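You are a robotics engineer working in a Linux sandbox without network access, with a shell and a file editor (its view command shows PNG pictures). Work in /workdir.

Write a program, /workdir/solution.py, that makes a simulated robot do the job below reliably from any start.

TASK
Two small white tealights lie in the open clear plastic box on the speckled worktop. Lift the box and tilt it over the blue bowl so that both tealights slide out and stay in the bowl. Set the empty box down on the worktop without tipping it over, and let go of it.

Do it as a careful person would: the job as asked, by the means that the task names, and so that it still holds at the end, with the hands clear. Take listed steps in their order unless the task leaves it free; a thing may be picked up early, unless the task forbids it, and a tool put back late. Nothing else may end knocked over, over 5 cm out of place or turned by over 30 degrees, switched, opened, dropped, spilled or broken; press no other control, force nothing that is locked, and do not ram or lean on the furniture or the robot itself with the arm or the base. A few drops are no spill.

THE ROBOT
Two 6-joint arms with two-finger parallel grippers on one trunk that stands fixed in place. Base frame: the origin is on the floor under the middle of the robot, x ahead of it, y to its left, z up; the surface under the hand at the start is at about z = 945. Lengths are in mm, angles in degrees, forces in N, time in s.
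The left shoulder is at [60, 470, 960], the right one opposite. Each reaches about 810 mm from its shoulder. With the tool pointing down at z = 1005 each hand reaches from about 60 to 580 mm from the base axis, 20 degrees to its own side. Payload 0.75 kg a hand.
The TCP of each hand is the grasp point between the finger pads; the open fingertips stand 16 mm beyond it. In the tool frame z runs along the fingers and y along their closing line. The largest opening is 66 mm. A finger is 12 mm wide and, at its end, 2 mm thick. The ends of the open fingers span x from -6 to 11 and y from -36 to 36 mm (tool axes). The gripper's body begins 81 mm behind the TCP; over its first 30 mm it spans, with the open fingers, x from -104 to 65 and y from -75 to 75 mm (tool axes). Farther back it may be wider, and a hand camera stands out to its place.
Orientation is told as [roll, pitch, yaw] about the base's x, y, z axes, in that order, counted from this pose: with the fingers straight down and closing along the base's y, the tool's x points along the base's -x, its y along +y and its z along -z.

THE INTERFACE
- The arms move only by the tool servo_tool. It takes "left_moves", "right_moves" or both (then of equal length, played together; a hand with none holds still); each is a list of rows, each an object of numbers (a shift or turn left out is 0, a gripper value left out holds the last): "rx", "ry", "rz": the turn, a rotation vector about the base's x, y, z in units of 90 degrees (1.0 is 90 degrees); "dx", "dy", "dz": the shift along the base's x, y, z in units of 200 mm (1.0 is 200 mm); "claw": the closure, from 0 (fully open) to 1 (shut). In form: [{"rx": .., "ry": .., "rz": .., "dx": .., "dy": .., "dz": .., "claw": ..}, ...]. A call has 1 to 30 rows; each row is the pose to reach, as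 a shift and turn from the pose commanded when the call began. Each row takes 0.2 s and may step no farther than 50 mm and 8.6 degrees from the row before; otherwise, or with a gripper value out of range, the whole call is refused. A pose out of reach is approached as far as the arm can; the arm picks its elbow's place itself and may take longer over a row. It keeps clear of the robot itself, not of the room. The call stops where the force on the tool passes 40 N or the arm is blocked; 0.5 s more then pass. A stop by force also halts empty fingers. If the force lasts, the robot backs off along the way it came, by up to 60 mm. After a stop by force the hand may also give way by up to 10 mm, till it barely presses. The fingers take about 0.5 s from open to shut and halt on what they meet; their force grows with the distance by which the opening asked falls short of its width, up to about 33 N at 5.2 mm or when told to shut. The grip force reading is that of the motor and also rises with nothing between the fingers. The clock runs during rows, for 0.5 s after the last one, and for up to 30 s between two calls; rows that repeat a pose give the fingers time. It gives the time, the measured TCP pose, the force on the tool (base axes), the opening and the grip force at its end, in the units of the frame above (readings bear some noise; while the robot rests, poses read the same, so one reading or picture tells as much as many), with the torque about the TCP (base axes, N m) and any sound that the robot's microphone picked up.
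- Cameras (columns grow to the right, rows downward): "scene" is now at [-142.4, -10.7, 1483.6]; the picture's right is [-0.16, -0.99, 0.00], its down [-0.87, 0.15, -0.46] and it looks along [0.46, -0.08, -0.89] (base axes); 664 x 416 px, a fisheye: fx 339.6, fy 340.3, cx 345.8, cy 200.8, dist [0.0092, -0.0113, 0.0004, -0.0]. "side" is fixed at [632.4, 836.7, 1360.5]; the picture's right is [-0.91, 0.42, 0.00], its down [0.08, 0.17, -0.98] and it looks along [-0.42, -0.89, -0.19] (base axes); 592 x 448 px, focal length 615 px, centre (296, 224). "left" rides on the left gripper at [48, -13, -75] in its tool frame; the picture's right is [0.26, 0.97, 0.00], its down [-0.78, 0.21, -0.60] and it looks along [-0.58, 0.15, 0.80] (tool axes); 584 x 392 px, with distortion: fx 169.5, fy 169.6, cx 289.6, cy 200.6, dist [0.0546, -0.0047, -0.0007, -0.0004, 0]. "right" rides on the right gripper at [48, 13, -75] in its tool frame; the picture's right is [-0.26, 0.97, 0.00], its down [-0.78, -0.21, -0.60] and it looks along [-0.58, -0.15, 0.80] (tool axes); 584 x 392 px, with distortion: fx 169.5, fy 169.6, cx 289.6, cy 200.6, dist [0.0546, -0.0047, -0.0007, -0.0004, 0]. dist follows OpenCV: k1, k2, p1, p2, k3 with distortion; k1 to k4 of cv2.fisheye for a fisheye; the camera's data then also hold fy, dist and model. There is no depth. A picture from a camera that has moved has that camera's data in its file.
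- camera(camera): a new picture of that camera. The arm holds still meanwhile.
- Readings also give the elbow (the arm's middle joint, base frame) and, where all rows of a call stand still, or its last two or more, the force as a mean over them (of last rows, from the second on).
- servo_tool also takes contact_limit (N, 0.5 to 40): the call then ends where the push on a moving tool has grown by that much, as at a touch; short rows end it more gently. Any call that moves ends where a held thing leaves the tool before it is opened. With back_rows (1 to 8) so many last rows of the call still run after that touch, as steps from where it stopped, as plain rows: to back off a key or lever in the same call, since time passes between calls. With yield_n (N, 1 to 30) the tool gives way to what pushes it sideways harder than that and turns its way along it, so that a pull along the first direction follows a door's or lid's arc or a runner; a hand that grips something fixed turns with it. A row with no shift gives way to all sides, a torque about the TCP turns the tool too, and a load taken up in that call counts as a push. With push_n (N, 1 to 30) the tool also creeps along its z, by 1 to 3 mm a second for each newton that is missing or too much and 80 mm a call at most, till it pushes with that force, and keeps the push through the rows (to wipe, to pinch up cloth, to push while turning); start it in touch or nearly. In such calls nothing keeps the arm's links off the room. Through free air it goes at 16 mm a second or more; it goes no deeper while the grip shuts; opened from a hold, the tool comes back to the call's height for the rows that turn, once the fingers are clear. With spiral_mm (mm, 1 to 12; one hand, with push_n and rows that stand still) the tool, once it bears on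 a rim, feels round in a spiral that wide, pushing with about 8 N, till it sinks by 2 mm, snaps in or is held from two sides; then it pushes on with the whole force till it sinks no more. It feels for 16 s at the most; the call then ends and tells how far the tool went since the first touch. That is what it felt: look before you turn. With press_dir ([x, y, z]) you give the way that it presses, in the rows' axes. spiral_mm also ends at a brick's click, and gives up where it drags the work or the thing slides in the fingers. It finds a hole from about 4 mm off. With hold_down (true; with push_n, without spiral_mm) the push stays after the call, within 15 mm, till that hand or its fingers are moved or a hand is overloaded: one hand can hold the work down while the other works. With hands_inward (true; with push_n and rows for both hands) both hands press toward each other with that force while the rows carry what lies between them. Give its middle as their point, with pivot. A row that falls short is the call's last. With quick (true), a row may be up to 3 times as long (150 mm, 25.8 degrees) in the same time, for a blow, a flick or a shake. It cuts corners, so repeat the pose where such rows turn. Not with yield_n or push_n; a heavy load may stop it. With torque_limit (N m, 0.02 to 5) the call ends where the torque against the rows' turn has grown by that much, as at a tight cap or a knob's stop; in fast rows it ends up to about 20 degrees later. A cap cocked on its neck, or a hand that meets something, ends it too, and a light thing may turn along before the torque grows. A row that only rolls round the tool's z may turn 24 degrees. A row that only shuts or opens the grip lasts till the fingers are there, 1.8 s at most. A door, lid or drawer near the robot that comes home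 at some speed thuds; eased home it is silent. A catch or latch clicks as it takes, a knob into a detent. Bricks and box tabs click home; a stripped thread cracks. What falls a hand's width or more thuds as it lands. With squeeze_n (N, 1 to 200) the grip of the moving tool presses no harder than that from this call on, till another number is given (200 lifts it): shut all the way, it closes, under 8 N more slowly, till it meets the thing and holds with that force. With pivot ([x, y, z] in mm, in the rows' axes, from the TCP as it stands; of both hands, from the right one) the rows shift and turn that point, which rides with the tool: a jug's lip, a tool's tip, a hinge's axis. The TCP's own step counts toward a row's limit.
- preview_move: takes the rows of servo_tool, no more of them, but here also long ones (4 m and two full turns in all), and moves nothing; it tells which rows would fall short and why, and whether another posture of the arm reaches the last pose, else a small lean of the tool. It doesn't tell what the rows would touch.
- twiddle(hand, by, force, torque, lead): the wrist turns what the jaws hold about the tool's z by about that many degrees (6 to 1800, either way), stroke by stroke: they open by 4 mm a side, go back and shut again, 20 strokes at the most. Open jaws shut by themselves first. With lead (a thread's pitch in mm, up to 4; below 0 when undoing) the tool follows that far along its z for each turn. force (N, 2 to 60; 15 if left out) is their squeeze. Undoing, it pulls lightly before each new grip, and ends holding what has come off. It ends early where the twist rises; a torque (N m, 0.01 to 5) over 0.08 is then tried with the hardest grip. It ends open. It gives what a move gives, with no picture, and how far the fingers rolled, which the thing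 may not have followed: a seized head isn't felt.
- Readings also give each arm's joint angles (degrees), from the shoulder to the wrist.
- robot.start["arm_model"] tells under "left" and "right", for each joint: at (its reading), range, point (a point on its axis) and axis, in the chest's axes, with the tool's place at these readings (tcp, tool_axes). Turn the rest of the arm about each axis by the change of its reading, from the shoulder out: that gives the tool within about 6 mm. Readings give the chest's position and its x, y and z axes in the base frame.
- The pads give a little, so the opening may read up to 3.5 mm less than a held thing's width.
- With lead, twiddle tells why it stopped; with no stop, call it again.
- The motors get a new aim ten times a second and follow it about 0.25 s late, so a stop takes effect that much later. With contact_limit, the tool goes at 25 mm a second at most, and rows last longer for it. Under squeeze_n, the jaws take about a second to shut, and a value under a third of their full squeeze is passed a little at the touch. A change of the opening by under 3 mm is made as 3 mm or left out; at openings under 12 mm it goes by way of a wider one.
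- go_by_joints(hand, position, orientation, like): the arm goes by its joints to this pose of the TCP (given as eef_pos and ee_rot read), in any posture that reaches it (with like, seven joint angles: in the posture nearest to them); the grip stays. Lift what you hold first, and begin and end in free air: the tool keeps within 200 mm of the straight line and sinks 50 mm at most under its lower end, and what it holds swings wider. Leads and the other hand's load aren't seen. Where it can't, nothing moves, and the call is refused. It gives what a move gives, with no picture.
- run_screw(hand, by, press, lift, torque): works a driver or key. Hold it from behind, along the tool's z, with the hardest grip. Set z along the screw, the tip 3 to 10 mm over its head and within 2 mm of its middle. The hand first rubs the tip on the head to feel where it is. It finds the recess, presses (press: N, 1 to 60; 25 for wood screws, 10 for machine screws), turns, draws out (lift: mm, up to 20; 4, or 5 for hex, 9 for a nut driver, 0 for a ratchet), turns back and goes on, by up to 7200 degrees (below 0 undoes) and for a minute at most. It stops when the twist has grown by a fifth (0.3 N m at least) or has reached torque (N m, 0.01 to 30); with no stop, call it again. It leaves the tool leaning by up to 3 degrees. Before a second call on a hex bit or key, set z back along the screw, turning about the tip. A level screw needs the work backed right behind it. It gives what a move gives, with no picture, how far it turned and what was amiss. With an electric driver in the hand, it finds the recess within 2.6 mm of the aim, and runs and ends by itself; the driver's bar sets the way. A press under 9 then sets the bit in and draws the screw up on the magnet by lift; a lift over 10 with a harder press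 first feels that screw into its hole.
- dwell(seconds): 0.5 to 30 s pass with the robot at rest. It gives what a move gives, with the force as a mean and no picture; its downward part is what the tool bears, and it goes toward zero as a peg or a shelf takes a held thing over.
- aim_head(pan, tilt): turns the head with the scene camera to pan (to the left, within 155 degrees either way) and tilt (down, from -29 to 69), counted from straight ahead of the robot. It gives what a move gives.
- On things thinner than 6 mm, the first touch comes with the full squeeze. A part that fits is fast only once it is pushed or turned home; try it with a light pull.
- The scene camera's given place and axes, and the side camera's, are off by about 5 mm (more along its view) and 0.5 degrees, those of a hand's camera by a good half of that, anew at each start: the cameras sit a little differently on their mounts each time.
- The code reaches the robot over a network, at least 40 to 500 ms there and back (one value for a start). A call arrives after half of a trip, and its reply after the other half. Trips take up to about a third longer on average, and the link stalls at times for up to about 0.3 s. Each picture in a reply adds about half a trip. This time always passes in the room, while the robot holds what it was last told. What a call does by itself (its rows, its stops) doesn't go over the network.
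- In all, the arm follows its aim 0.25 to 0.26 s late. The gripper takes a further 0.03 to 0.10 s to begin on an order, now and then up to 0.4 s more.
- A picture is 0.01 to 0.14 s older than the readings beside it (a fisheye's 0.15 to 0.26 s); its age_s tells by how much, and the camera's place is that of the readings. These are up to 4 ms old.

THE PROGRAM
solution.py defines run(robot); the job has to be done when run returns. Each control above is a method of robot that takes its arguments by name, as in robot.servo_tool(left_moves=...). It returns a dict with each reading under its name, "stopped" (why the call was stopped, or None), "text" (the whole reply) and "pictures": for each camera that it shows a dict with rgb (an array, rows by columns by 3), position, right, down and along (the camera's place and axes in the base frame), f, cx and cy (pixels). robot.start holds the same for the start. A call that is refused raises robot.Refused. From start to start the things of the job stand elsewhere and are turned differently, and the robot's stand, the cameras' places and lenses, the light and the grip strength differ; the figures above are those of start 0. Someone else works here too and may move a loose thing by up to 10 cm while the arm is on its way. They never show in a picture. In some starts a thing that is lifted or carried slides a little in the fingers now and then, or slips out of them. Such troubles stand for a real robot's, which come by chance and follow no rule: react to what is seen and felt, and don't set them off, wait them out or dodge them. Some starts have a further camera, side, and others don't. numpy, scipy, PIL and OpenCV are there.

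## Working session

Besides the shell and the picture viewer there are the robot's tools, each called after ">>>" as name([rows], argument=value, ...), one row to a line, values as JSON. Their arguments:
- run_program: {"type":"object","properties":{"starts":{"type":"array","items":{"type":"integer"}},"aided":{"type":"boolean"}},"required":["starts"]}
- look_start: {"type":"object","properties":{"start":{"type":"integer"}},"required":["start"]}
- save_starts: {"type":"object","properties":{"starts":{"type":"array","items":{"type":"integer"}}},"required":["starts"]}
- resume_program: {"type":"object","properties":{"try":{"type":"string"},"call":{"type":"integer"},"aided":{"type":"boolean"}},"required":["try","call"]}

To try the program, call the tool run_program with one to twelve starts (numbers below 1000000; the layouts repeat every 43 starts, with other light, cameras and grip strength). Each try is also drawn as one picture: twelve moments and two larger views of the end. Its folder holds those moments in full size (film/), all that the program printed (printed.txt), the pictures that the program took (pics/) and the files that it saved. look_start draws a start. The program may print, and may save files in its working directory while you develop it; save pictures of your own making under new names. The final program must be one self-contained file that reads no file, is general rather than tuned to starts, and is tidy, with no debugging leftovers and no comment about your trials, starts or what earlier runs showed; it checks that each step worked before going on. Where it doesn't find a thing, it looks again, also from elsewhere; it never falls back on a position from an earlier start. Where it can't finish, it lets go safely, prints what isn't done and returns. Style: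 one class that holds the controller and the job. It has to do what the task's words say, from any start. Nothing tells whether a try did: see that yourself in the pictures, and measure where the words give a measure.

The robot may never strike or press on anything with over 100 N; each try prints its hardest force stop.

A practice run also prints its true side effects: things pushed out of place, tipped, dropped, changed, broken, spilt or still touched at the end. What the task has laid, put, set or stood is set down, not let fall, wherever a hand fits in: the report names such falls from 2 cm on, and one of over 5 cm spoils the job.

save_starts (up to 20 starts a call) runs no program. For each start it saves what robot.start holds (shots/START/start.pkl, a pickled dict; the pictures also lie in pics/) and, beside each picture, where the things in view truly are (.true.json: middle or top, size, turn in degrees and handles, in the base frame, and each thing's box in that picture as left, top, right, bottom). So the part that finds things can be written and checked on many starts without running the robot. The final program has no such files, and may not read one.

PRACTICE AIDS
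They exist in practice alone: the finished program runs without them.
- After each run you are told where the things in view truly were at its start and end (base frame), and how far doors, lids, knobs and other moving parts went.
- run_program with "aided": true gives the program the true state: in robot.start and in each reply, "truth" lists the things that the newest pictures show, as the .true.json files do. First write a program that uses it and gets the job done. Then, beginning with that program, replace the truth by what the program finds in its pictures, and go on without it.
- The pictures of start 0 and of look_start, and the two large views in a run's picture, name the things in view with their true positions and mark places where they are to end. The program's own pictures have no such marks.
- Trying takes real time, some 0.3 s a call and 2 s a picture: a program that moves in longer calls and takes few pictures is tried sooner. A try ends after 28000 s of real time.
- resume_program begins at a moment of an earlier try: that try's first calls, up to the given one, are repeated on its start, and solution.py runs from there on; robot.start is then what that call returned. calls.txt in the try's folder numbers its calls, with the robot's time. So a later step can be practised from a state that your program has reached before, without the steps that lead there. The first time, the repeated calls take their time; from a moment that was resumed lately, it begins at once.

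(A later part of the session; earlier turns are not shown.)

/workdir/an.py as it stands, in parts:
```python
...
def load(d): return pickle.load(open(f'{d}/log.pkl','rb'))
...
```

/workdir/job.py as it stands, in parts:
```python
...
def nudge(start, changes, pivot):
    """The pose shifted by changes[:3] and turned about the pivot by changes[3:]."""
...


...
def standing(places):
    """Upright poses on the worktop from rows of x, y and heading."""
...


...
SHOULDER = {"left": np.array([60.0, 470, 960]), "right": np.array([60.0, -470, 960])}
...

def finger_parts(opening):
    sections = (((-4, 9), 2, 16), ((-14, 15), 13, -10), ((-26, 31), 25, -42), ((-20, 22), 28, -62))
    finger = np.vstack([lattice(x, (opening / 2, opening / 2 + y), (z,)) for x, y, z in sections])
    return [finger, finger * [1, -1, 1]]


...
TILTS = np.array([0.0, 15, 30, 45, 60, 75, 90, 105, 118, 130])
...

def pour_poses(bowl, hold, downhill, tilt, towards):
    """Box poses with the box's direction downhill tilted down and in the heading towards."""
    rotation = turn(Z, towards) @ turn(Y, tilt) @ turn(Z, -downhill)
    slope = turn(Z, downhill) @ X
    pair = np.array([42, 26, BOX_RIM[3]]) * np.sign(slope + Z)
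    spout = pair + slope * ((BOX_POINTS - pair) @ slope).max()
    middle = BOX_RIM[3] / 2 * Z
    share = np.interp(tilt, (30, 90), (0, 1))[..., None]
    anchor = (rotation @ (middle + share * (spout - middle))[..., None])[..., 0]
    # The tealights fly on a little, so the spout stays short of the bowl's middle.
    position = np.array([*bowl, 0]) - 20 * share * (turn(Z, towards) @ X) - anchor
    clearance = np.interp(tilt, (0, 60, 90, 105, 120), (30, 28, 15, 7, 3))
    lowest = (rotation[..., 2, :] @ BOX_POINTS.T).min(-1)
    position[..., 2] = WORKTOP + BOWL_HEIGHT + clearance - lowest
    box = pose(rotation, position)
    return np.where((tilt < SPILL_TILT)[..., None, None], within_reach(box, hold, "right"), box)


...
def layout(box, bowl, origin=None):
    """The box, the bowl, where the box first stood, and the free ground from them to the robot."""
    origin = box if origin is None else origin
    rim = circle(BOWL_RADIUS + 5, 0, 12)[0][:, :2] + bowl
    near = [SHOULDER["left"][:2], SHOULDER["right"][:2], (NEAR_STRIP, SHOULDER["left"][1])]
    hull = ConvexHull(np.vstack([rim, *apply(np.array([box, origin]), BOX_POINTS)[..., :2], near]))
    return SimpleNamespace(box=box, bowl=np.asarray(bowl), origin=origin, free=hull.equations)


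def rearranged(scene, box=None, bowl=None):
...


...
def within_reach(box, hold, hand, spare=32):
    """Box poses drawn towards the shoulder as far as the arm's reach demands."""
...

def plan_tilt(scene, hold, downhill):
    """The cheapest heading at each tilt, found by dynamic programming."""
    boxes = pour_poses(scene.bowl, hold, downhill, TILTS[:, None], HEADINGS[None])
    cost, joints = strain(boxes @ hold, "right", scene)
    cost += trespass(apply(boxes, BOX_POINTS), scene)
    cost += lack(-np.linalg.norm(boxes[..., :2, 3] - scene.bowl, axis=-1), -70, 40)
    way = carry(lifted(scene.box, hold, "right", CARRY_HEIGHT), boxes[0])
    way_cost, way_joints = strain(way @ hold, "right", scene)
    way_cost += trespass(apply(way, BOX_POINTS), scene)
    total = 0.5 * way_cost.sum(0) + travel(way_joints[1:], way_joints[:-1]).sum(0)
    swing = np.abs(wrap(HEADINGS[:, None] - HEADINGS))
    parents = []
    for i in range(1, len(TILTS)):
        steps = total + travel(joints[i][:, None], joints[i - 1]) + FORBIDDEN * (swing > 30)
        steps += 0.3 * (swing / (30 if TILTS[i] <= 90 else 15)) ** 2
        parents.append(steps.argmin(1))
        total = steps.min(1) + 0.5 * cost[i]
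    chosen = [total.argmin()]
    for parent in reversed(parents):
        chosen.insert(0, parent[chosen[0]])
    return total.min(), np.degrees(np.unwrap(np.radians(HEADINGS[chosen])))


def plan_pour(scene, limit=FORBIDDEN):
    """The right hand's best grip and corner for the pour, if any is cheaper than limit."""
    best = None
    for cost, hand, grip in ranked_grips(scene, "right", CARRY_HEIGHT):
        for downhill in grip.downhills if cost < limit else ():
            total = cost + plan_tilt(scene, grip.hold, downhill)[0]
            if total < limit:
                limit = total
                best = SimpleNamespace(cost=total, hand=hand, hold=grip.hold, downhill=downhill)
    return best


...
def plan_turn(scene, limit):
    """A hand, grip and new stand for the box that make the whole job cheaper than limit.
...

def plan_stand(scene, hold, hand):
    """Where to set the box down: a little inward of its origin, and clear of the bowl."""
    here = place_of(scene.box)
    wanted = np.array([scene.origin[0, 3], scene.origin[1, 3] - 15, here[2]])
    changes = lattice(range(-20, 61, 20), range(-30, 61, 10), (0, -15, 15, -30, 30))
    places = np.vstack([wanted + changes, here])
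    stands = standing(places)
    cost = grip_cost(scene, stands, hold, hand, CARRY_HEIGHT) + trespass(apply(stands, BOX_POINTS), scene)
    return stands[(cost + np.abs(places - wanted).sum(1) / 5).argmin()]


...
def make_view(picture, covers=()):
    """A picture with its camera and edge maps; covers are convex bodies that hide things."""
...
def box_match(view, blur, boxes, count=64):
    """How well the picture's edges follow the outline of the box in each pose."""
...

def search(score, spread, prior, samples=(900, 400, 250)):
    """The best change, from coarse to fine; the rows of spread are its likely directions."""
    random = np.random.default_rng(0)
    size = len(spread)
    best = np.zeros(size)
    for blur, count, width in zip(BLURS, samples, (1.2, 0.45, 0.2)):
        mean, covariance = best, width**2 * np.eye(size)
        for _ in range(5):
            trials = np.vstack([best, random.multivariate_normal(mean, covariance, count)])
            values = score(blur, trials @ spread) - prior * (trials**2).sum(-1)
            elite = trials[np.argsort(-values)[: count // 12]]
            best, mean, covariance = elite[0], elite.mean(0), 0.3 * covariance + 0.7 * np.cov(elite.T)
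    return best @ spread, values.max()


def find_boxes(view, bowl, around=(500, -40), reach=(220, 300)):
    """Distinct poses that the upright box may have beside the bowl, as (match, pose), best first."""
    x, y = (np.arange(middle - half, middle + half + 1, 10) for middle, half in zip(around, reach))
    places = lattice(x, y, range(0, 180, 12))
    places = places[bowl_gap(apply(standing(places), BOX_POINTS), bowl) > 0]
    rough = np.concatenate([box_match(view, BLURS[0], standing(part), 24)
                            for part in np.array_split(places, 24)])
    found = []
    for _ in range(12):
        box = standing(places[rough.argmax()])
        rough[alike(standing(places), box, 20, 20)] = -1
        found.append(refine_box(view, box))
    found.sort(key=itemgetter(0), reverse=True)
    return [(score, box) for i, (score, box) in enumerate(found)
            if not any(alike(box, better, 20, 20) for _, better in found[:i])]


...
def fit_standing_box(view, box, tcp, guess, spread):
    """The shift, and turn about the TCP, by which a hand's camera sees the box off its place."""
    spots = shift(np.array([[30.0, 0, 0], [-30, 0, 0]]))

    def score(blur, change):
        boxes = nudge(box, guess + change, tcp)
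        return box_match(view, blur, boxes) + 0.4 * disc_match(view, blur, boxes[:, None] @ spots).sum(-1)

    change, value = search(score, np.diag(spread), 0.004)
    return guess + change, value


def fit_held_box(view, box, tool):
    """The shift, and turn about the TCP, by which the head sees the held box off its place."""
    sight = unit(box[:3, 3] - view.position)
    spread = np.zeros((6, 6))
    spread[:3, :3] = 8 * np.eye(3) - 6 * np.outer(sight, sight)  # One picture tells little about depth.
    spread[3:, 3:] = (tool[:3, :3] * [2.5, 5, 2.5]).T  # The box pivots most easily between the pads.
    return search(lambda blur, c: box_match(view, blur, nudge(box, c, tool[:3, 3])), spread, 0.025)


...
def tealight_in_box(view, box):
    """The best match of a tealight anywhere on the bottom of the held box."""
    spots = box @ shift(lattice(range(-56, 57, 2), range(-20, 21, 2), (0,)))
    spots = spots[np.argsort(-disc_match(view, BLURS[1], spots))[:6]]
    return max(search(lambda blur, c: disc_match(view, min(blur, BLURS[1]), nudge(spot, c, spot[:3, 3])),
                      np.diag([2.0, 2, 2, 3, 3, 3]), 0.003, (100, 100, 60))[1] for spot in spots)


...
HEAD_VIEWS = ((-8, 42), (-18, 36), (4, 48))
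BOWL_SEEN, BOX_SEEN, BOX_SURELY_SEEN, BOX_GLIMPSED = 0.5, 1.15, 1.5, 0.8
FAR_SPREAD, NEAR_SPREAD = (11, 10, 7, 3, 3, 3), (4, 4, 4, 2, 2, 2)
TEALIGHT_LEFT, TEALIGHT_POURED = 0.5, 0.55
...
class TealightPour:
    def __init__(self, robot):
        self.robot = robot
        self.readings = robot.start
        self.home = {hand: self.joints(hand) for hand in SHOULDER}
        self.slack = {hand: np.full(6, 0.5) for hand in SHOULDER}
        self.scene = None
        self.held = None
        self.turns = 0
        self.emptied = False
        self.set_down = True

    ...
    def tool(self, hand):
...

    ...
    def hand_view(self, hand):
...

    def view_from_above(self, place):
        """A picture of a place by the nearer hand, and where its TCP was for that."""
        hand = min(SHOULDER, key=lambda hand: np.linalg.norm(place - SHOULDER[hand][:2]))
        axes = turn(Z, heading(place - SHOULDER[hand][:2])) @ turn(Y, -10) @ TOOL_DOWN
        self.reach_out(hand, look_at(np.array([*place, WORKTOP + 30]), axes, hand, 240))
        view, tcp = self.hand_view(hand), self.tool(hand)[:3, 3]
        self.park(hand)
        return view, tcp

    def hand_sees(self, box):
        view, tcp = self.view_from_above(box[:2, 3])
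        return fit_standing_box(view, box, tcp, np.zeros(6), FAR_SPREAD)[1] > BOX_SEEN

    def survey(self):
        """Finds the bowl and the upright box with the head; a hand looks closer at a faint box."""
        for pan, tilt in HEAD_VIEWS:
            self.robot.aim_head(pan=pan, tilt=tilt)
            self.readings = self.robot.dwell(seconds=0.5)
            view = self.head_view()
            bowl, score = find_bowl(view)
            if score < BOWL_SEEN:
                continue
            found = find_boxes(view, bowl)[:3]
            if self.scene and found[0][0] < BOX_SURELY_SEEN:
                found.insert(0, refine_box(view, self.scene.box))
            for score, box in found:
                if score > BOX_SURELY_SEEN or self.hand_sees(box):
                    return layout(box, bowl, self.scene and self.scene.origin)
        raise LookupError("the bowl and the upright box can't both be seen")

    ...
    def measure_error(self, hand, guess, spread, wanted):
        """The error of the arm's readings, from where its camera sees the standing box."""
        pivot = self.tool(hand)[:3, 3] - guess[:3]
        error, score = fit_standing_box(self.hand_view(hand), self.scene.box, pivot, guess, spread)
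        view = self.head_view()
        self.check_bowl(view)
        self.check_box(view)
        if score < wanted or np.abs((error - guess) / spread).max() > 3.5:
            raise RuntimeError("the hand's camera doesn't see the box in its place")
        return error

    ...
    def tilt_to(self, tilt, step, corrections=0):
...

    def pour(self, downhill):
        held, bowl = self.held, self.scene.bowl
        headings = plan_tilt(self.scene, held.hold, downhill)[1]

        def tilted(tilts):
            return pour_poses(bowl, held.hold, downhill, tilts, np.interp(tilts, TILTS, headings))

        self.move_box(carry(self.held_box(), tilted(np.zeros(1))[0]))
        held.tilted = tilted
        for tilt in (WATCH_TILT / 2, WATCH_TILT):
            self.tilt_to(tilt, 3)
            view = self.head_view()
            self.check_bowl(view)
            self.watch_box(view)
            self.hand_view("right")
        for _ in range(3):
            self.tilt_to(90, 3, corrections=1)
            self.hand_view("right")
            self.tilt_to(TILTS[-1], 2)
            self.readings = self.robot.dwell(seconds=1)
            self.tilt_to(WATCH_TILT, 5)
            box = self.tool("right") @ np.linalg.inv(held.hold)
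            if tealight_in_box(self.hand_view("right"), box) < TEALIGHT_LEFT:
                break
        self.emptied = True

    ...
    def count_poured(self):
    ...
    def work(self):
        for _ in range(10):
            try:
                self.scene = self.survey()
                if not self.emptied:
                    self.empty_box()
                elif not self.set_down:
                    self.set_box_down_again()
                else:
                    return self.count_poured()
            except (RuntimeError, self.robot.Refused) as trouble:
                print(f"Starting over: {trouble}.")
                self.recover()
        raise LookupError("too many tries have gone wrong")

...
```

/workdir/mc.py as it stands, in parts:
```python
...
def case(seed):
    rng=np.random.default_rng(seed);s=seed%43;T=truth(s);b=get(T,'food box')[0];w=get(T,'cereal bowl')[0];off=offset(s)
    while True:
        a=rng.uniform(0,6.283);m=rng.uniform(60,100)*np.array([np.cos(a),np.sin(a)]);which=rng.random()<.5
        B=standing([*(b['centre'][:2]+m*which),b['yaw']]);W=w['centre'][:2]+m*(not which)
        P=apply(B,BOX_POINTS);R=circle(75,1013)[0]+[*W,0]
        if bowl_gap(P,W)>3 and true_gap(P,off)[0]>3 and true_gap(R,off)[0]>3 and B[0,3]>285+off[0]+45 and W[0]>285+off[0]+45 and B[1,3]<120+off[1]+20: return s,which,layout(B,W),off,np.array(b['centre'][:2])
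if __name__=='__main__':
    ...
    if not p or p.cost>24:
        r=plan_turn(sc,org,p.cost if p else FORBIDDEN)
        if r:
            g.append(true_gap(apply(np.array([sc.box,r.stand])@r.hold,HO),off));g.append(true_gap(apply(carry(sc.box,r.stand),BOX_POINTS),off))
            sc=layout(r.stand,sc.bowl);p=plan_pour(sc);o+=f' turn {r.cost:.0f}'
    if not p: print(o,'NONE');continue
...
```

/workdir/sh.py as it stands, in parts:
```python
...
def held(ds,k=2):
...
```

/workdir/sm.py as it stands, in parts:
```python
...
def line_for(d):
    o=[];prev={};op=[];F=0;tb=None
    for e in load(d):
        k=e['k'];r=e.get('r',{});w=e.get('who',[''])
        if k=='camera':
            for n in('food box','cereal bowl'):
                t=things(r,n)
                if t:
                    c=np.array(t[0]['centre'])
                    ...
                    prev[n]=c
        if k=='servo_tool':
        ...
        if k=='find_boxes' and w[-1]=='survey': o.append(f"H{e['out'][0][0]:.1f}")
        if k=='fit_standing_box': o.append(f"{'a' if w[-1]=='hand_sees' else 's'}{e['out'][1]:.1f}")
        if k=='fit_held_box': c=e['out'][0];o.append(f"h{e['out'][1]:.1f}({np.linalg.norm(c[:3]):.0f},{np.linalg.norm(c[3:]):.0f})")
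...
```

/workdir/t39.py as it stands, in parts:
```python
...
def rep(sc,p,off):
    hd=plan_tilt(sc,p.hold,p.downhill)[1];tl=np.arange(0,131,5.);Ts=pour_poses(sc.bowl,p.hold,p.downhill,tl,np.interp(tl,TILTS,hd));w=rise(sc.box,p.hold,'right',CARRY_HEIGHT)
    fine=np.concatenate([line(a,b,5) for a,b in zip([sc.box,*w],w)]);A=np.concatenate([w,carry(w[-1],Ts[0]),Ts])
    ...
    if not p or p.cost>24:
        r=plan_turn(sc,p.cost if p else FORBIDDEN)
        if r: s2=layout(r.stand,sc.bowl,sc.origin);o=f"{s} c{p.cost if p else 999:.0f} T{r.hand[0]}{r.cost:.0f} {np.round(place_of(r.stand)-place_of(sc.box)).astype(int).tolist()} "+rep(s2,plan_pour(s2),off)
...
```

```bash
cd /workdir && python - <<'EOF'
s=open('job.py').read()
def rep(a,b):
    global s
    assert s.count(a)>=1,a
    s=s.replace(a,b)
rep('''def search(score, spread, prior, samples=(900, 400, 250)):
    """The best change, from coarse to fine; the rows of spread are its likely directions."""
    random = np.random.default_rng(0)
''','''def search(score, spread, prior, samples=(600, 300, 200), seed=0):
    """The best change, from coarse to fine; the rows of spread are its likely directions."""
    random = np.random.default_rng(seed)
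''')
rep('''def find_boxes(view''','''def search_thoroughly(score, spread, prior):
    return max((search(score, spread, prior, seed=seed) for seed in range(3)), key=itemgetter(1))


def find_boxes(view''')
rep("change, value = search(score, np.diag(spread), 0.004)","change, value = search_thoroughly(score, np.diag(spread), 0.012)")
rep("    return search(lambda blur, c: box_match(view, blur, nudge(box, c, tool[:3, 3])), spread, 0.025)","    return search_thoroughly(lambda blur, c: box_match(view, blur, nudge(box, c, tool[:3, 3])), spread, 0.025)")
rep("FAR_SPREAD, NEAR_SPREAD = (11, 10, 7, 3, 3, 3), (4, 4, 4, 2, 2, 2)","FAR_SPREAD, NEAR_SPREAD = np.array([[11, 10, 5.5, 2.5, 2.5, 2.5], [4.5, 4.5, 4.5, 2, 2, 2]])")
rep("BOX_GLIMPSED = 0.5, 1.15, 1.5, 0.8","BOX_GLIMPSED = 0.5, 1.1, 1.5, 0.75")
# pouring hand
rep('''def finger_parts(opening):''','''def nearer_hand(place):
    return min(SHOULDER, key=lambda hand: np.linalg.norm(place - SHOULDER[hand][:2]))


def finger_parts(opening):''')
rep('''def pour_poses(bowl, hold, downhill, tilt, towards):''','''def pour_poses(scene, hold, downhill, tilt, towards):''')
rep("position = np.array([*bowl, 0]) - 20 * share","position = np.array([*scene.bowl, 0]) - 20 * share")
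rep('within_reach(box, hold, "right"), box)','within_reach(box, hold, scene.pourer), box)')
rep("    return SimpleNamespace(box=box, bowl=np.asarray(bowl), origin=origin, free=hull.equations)","    return SimpleNamespace(box=box, bowl=bowl, origin=origin, free=hull.equations, pourer=nearer_hand(bowl))")
rep("pour_poses(scene.bowl, hold, downhill, TILTS[:, None]","pour_poses(scene, hold, downhill, TILTS[:, None]")
a=s.index("def plan_tilt(");b=s.index("def plan_stand(")
s=s[:a]+s[a:b].replace('"right"','scene.pourer')+s[b:]
rep('''    """The right hand's best grip and corner''','''    """The pouring hand's best grip and corner''')
rep('''        hand = min(SHOULDER, key=lambda hand: np.linalg.norm(place - SHOULDER[hand][:2]))
''','''        hand = nearer_hand(place)
''')
rep('''        held, bowl = self.held, self.scene.bowl
        headings = plan_tilt(self.scene, held.hold, downhill)[1]
''','''        held, scene = self.held, self.scene
        headings = plan_tilt(scene, held.hold, downhill)[1]
''')
rep("return pour_poses(bowl, held.hold,","return pour_poses(scene, held.hold,")
rep('''            box = self.tool("right") @ np.linalg.inv(held.hold)
            if tealight_in_box(self.hand_view("right"), box) < TEALIGHT_LEFT:''','''            box = self.tool(held.hand) @ np.linalg.inv(held.hold)
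            if tealight_in_box(self.hand_view(held.hand), box) < TEALIGHT_LEFT:''')
rep('''            self.hand_view("right")
        for _ in range(3):
            self.tilt_to(90, 3, corrections=1)
            self.hand_view("right")
''','''        for _ in range(3):
            self.tilt_to(90, 3, corrections=1)
''')
# doubts
rep('''        pivot = self.tool(hand)[:3, 3] - guess[:3]
        error, score =''','''        spread, pivot = spread * self.leniency, self.tool(hand)[:3, 3] - guess[:3]
        error, score =''')
rep('''        if score < wanted or np.abs((error - guess) / spread).max() > 3.5:
''','''        if score * self.leniency < wanted or np.abs((error - guess) / spread).max() > 3.5:
            self.leniency = min(1.15 * self.leniency, 1.5)
''')
rep("        self.turns = 0\n","        self.leniency = 1.0\n        self.turns = 0\n")
# final check
rep('''    def hand_sees(self, box):
        view, tcp = self.view_from_above(box[:2, 3])
        return fit_standing_box(view, box, tcp, np.zeros(6), FAR_SPREAD)[1] > BOX_SEEN
''','''    def inspect(self, box):
        """From above: whether the box stands there, and whether a tealight lies in it."""
        view, tcp = self.view_from_above(box[:2, 3])
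        error, score = fit_standing_box(view, box, tcp, np.zeros(6), FAR_SPREAD)
        return score > BOX_SEEN, tealight_in_box(view, nudge(box, error, tcp)) > TEALIGHT_LEFT
''')
rep("or self.hand_sees(box):","or self.inspect(box)[0]:")
rep('''                else:
                    return self.count_poured()
''','''                else:
                    count = self.count_poured()
                    if count == 2 or not self.inspect(self.scene.box)[1]:
                        return count
                    self.emptied = False
''')
rep("The best match of a tealight anywhere on the bottom of the held box.","The best match of a tealight anywhere on the bottom of the box.")
open('job.py','w').write(s)
for f in('mc.py','t39.py'):
    t=open(f).read().replace('pour_poses(sc.bowl,','pour_poses(sc,').replace('plan_turn(sc,org,','plan_turn(sc,').replace('layout(B,W),off',"layout(B,W,standing([*b['centre'][:2],b['yaw']])),off").replace('sc=layout(r.stand,sc.bowl)','sc=rearranged(sc,r.stand)');open(f,'w').write(t)
t=open('sm.py').read().replace("'hand_sees'","'inspect'");open('sm.py','w').write(t)
EOF
grep -n '"right"' job.py; cat > t43.py <<'EOF'
from tr import *
S=[s for s in pickle.load(open('ds.pkl','rb')) if s['kind']=='far' and s['who']=='hand_sees' and s['score']>1.35]
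R={True:[],False:[]}
for s in S: R[s['full']].append(tealight_in_box(make_view(s['p'],s['covers']),s['box']))
for k in R: print(k,np.round(np.sort(R[k]),2).tolist())
EOF
python t43.py
```

```text
130:SHOULDER = {"left": np.array([60.0, 470, 960]), "right": np.array([60.0, -470, 960])}
134:HAND_CAMERA = {"left": np.array([48.0, -13, -75]), "right": np.array([48.0, 13, -75])}
263:    near = [SHOULDER["left"][:2], SHOULDER["right"][:2], (NEAR_STRIP, SHOULDER["left"][1])]
452:    left, _, right = np.linalg.svd([picture[key] for key in ("right", "down", "along")])
True [0.49, 0.52, 0.58, 0.62, 0.62, 0.66, 0.7, 0.72, 0.72, 0.72, 0.72, 0.72, 0.74, 0.74, 0.75]
False [0.29, 0.37, 0.37, 0.39, 0.4, 0.4, 0.41, 0.42, 0.47, 0.48]
```

```bash
cd /workdir && wc -l job.py && sed -n 1,330p job.py
```

```text
1005 job.py
"""Pour two tealights out of a clear box into a blue bowl, then set the box down.

The right hand pinches one wall of the box and pours over an opposite corner.
Where it can't reach the box, the left hand first turns the box towards it.
Poses are 4 x 4 matrices in the base frame; lengths are in mm, angles in degrees.
A box pose has its origin in the middle of the bottom and x along the long side.
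"""
import itertools
from functools import lru_cache
from operator import itemgetter
from types import SimpleNamespace

import cv2
import numpy as np
from scipy.spatial import ConvexHull
from scipy.spatial.transform import Rotation

# ---------------------------------------------------------------- geometry

X, Y, Z = np.eye(3)


def turn(axis, angle):
    """Rotation matrices about one axis."""
    angle = np.radians(angle)
    vectors = np.multiply.outer(angle, axis).reshape(-1, 3)
    return Rotation.from_rotvec(vectors).as_matrix().reshape(np.shape(angle) + (3, 3))


def pose(rotation, position):
    shape = np.broadcast_shapes(np.shape(rotation)[:-2], np.shape(position)[:-1])
    result = np.zeros(shape + (4, 4))
    result[..., :3, :3], result[..., :3, 3], result[..., 3, 3] = rotation, position, 1
    return result


def shift(vector):
    return pose(np.eye(3), vector)


def apply(poses, points):
    return points @ np.swapaxes(poses[..., :3, :3], -1, -2) + poses[..., None, :3, 3]


def nudge(start, changes, pivot):
    """The pose shifted by changes[:3] and turned about the pivot by changes[3:]."""
    rotation = Rotation.from_rotvec(np.radians(changes[..., 3:])).as_matrix()
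    return pose(rotation, pivot - rotation @ pivot + changes[..., :3]) @ start


def difference(start, end):
    """Shift and rotation vector that lead from one pose to another."""
    rotation = Rotation.from_matrix(end[:3, :3] @ start[:3, :3].T)
    return end[:3, 3] - start[:3, 3], np.degrees(rotation.as_rotvec())


def line(start, end, step=25, angle=6):
    """Poses on the straight way, without the first."""
    move, spin = difference(start, end)
    count = int(max(np.linalg.norm(move) / step, np.linalg.norm(spin) / angle)) + 1
    part = np.arange(1, count + 1)[:, None] / count
    rotation = Rotation.from_rotvec(np.radians(part * spin)).as_matrix()
    return pose(rotation @ start[:3, :3], start[:3, 3] + part * move)


def wrap(angle):
    return (angle + 180) % 360 - 180


def heading(vector):
    return np.degrees(np.arctan2(vector[..., 1], vector[..., 0]))


def unit(vector):
    return vector / (np.linalg.norm(vector, axis=-1, keepdims=True) + 1e-9)


def lattice(*axes):
    return np.array(list(itertools.product(*axes)), float)


@lru_cache(maxsize=None)
def loop(length, width, radius, height, count=48):
    """Evenly spaced points of a rounded rectangle (half sizes), with outward normals."""
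    angles = np.linspace(0, 2 * np.pi, 401) + 1e-3
    normals = np.c_[np.cos(angles), np.sin(angles)]
    points = np.sign(normals) * [length - radius, width - radius] + radius * normals
    run = np.r_[0, np.cumsum(np.linalg.norm(np.diff(points, axis=0), axis=1))]
    at = (np.arange(count) + 0.5) * run[-1] / count
    x, y, angle = (np.interp(at, run, v) for v in (*points.T, angles))
    return np.c_[x, y, 0 * x + height], np.c_[np.cos(angle), np.sin(angle), 0 * x]


def circle(radius, height, count=32):
    return loop(radius, radius, radius, height, count)


# ---------------------------------------------------------------- the things

WORKTOP = 945.0
BOX_RIM = (81, 45, 25, 59.5)
BOX_FLANGE = (81, 45, 25, 56.5)
BOX_MOUTH = (75.5, 39.5, 19.5, 60)
BOX_FOOT = (70.5, 34.5, 17.5, 2.4)
BOX_POINTS = np.vstack([loop(*BOX_RIM, 20)[0], loop(*BOX_FOOT, 16)[0]])
BOWL_RADIUS, BOWL_HEIGHT = 75.0, 68.0
TEALIGHT_RADIUS, TEALIGHT_TOP = 18.5, 21.5
# A tealight's outline, from lying flat to standing on edge.
TEALIGHT_OUTLINES = ((18.5, 18.5, 18.4), (20.5, 18.5, 16), (18.5, 17, 11), (18.5, 13, 7), (18.5, 9, 3))


def standing(places):
    """Upright poses on the worktop from rows of x, y and heading."""
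    places = np.asarray(places, float)
    return pose(turn(Z, places[..., 2]), places * [1, 1, 0] + WORKTOP * Z)


def place_of(box):
    return np.array([*box[:2, 3], heading(box[:, 0])])


def alike(boxes, box, gap, angle):
    """Whether standing boxes are that near to one, which looks the same turned half round."""
    turned = wrap(2 * (heading(boxes[..., 0]) - heading(box[:, 0]))) / 2
    return (np.linalg.norm(boxes[..., :2, 3] - box[:2, 3], axis=-1) < gap) & (np.abs(turned) < angle)


# ---------------------------------------------------------------- the arms

SHOULDER = {"left": np.array([60.0, 470, 960]), "right": np.array([60.0, -470, 960])}
UPPER_ARM, FOREARM, WRIST_TO_TCP = 305.9, 300.0, 200.0
ELBOW_OFFSET = np.degrees(np.arctan2(60, 300))
TOOL_DOWN = np.diag([-1.0, 1, -1])
HAND_CAMERA = {"left": np.array([48.0, -13, -75]), "right": np.array([48.0, 13, -75])}
# Friction: how far each joint's aim has to swing before the joint reverses.
JOINT_PLAY = np.array([0.3, 2.0, 0.9, 0.4, 0.45, 0.4])

HAND_PARTS = [
    lattice((-18, 22), (-75, -38, 0, 38, 75), (-97, -78)),
    lattice((42, 64), (-23, 23), (-92, -72)),
    lattice((-112, -75, -40), (-23, 23), (-136, -96)),
    lattice((-36, 36), (-36, 36), (-97, -140, -185, -235)),
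]


def nearer_hand(place):
    return min(SHOULDER, key=lambda hand: np.linalg.norm(place - SHOULDER[hand][:2]))


def finger_parts(opening):
    sections = (((-4, 9), 2, 16), ((-14, 15), 13, -10), ((-26, 31), 25, -42), ((-20, 22), 28, -62))
    finger = np.vstack([lattice(x, (opening / 2, opening / 2 + y), (z,)) for x, y, z in sections])
    return [finger, finger * [1, -1, 1]]


def joints_for(tool, hand):
    """Joint angles for tool poses, and how many mm of reach are to spare."""
    axes = tool[..., :3, :3]
    wrist = tool[..., :3, 3] - WRIST_TO_TCP * axes[..., 2] - SHOULDER[hand]
    span = np.linalg.norm(wrist, axis=-1)
    cosine = (span**2 - UPPER_ARM**2 - FOREARM**2) / (2 * UPPER_ARM * FOREARM)
    bend = np.arccos(np.clip(cosine, -1, 1))
    lean = np.arccos(wrist[..., 2] / span)
    lean -= np.arctan2(FOREARM * np.sin(bend), UPPER_ARM + FOREARM * np.cos(bend))
    waist, lean, bend = heading(wrist), np.degrees(lean), np.degrees(bend)
    forearm = turn(Z, waist) @ turn(Y, lean + bend - 90)
    m = np.swapaxes(forearm, -1, -2) @ (axes[..., ::-1] * [1, 1, -1])
    roll = np.degrees(np.arctan2(m[..., 1, 0], -m[..., 2, 0]))
    pitch = np.degrees(np.arccos(np.clip(m[..., 0, 0], -1, 1)))
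    twist = np.degrees(np.arctan2(m[..., 0, 1], m[..., 0, 2]))
    joints = [waist, lean - ELBOW_OFFSET, bend + ELBOW_OFFSET, roll, pitch, twist]
    return np.stack(joints, -1), UPPER_ARM + FOREARM - span


def tool_for(joints, hand):
    waist, shoulder, elbow, roll, pitch, twist = np.moveaxis(joints, -1, 0)
    upper = turn(Z, waist) @ turn(Y, shoulder + ELBOW_OFFSET - 90)
    forearm = upper @ turn(Y, elbow - ELBOW_OFFSET)
    end = forearm @ turn(X, roll) @ turn(Y, pitch) @ turn(X, twist)
    tip = UPPER_ARM * upper[..., 0] + FOREARM * forearm[..., 0] + WRIST_TO_TCP * end[..., 0]
    return pose(end[..., ::-1] * [-1, 1, 1], SHOULDER[hand] + tip)


# ---------------------------------------------------------------- planning

HELD_OPENING, APPROACH_OPENING, FULL_OPENING = 4.0, 40.0, 66.0
CARRY_HEIGHT = BOWL_HEIGHT + 30
NEAR_LOOK = 60.0
TILTS = np.array([0.0, 15, 30, 45, 60, 75, 90, 105, 118, 130])
HEADINGS = np.arange(-180, 180, 10.0)
DOWNHILLS = (25, 52, 128, 155, -25, -52, -128, -155)
SPILL_TILT = 85.0
NEAR_STRIP = 400.0
TURN_HEIGHT = 30.0
TURN_COST = 12.0
FORBIDDEN = 1000.0


@lru_cache(maxsize=None)
def wall_grips():
    """Pinches on the four walls, each with the far corners that it can pour over."""
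    # Slope of the tool along the wall, offset from the wall's middle, cost of a tight fit.
    on_short = ((0, 0, 1), (10, 4, 1), (20, 7, 1.5), (28, 9, 4))
    on_long = ((0, 0, 0), (15, 0, 0), (30, 0, 0), (38, -2, 0.5), (45, -2, 3))
    grips = []
    for wall, way in itertools.product(range(4), (1, -1)):
        out = turn(Z, 90 * wall) @ X
        along = way * np.cross(Z, out)
        up = turn(np.cross(Z, out), 8) @ Z
        away = [d for d in DOWNHILLS if turn(Z, d) @ X @ out < 0]
        for slope, offset, cost in on_long if wall % 2 else on_short:
            sin, cos = np.sin(np.radians(slope)), np.cos(np.radians(slope))
            z, x = sin * along - cos * up, -sin * up - cos * along
            place = out * BOX_MOUTH[wall % 2] + along * offset + (BOX_RIM[3] - 11) * Z
            hold = pose(np.stack([x, np.cross(z, x), z], 1), place)
            body = apply(hold, np.vstack(HAND_PARTS + finger_parts(HELD_OPENING)))
            clear = [d for d in away if distance(body, outflow(d)) > 28]
            grips.append(SimpleNamespace(hold=hold, cost=cost, downhills=clear))
    return grips


def distance(points, others):
    return np.linalg.norm(points[:, None] - others, axis=-1).min()


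def outflow(downhill):
    """Where the middles of the tealights pass on their way out over a corner."""
    return lattice((15, 35, 55), (22, 40), (30, 55, 80)) * np.sign(turn(Z, downhill) @ X + Z)


def pour_poses(scene, hold, downhill, tilt, towards):
    """Box poses with the box's direction downhill tilted down and in the heading towards."""
    rotation = turn(Z, towards) @ turn(Y, tilt) @ turn(Z, -downhill)
    slope = turn(Z, downhill) @ X
    pair = np.array([42, 26, BOX_RIM[3]]) * np.sign(slope + Z)
    spout = pair + slope * ((BOX_POINTS - pair) @ slope).max()
    middle = BOX_RIM[3] / 2 * Z
    share = np.interp(tilt, (30, 90), (0, 1))[..., None]
    anchor = (rotation @ (middle + share * (spout - middle))[..., None])[..., 0]
    # The tealights fly on a little, so the spout stays short of the bowl's middle.
    position = np.array([*scene.bowl, 0]) - 20 * share * (turn(Z, towards) @ X) - anchor
    clearance = np.interp(tilt, (0, 60, 90, 105, 120), (30, 28, 15, 7, 3))
    lowest = (rotation[..., 2, :] @ BOX_POINTS.T).min(-1)
    position[..., 2] = WORKTOP + BOWL_HEIGHT + clearance - lowest
    box = pose(rotation, position)
    return np.where((tilt < SPILL_TILT)[..., None, None], within_reach(box, hold, scene.pourer), box)


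def lack(value, wanted, scale):
    return (np.maximum(wanted - value, 0) / scale) ** 2


def bowl_gap(points, bowl):
    beside = np.linalg.norm(points[..., :2] - bowl, axis=-1) - BOWL_RADIUS
    above = points[..., 2] - WORKTOP - BOWL_HEIGHT
    return np.hypot(np.maximum(beside, 0), np.maximum(above, 0)).min(-1)


def layout(box, bowl, origin=None):
    """The box, the bowl, where the box first stood, and the free ground from them to the robot."""
    origin = box if origin is None else origin
    rim = circle(BOWL_RADIUS + 5, 0, 12)[0][:, :2] + bowl
    near = [SHOULDER["left"][:2], SHOULDER["right"][:2], (NEAR_STRIP, SHOULDER["left"][1])]
    hull = ConvexHull(np.vstack([rim, *apply(np.array([box, origin]), BOX_POINTS)[..., :2], near]))
    return SimpleNamespace(box=box, bowl=bowl, origin=origin, free=hull.equations, pourer=nearer_hand(bowl))


def rearranged(scene, box=None, bowl=None):
    return layout(scene.box if box is None else box, scene.bowl if bowl is None else bowl, scene.origin)


def trespass(points, scene):
    """Cost of reaching out beyond the free ground, where other things may stand."""
    beyond = (points[..., :2] @ scene.free[:, :2].T + scene.free[:, 2]).max(-1)
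    return lack(-np.minimum(beyond, points[..., 0] - NEAR_STRIP).max(-1), 0, 16)


def strain(tool, hand, scene, opening=HELD_OPENING):
    """Cost of tool poses for nearness to things and to the arm's limits; their joints."""
    joints, spare = joints_for(tool, hand)
    body = apply(tool, np.vstack(HAND_PARTS))
    whole = np.concatenate([body, apply(tool, np.vstack(finger_parts(opening)))], -2)
    gap, height = bowl_gap(whole, scene.bowl), body[..., 2].min(-1) - WORKTOP
    pitch, rolls = joints[..., 4], np.abs(joints[..., [3, 5]]).max(-1)
    cost = lack(gap, 30, 8) + lack(gap, 18, 2) + lack(height, 45, 10) + 2 * trespass(whole, scene)
    cost += lack(spare, 30, 8) + lack(pitch, 22, 5) + lack(-pitch, -108, 4) + lack(-rolls, -150, 7)
    barred = (gap < 9) | (height < 22) | (spare < 10) | (pitch > 119) | (rolls > 172)
    return cost + FORBIDDEN * barred, joints


def travel(joints, others):
    change = np.abs(joints - others)
    return (change**2).sum(-1) / 60**2 + FORBIDDEN * (change.max(-1) > 60)


def within_reach(box, hold, hand, spare=32):
    """Box poses drawn towards the shoulder as far as the arm's reach demands."""
    tool = box @ hold
    wrist = tool[..., :3, 3] - WRIST_TO_TCP * tool[..., :3, 2] - SHOULDER[hand]
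    level = wrist * [1, 1, 0]
    reach = np.sqrt(np.maximum((UPPER_ARM + FOREARM - spare) ** 2 - wrist[..., 2] ** 2, 0))
    excess = np.maximum(np.linalg.norm(level, axis=-1) - reach, 0)
    return shift(-excess[..., None] * unit(level)) @ box


def lifted(box, hold, hand, height, spare=32):
    return within_reach(shift(height * Z) @ box, hold, hand, spare)


def rise(box, hold, hand, height):
    """The way up, as straight as the arm's reach allows."""
    parts = ((0.25, 16), (0.5, 18), (0.72, 20), (1, 32))
    return np.array([lifted(box, hold, hand, part * height, spare) for part, spare in parts])


def near_look(tool, hand):
    """The tool pose just before a grip, with the fingertips still above the rim."""
    return within_reach(tool @ shift(-NEAR_LOOK * Z), np.eye(4), hand)


def carry(start, end, count=7):
    """Level box poses from start to each end."""
    part = np.linspace(0, 1, count).reshape((-1,) + (1,) * (end.ndim - 2))
    swing = wrap(heading(end[..., 0]) - heading(start[:, 0]))
    position = start[:3, 3] + part[..., None] * (end[..., :3, 3] - start[:3, 3])
    return pose(turn(Z, heading(start[:, 0]) + part * swing), position)


def grip_cost(scene, box, hold, hand, height):
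    """Cost of taking the box from that pose and lifting it, or of the reverse."""
```

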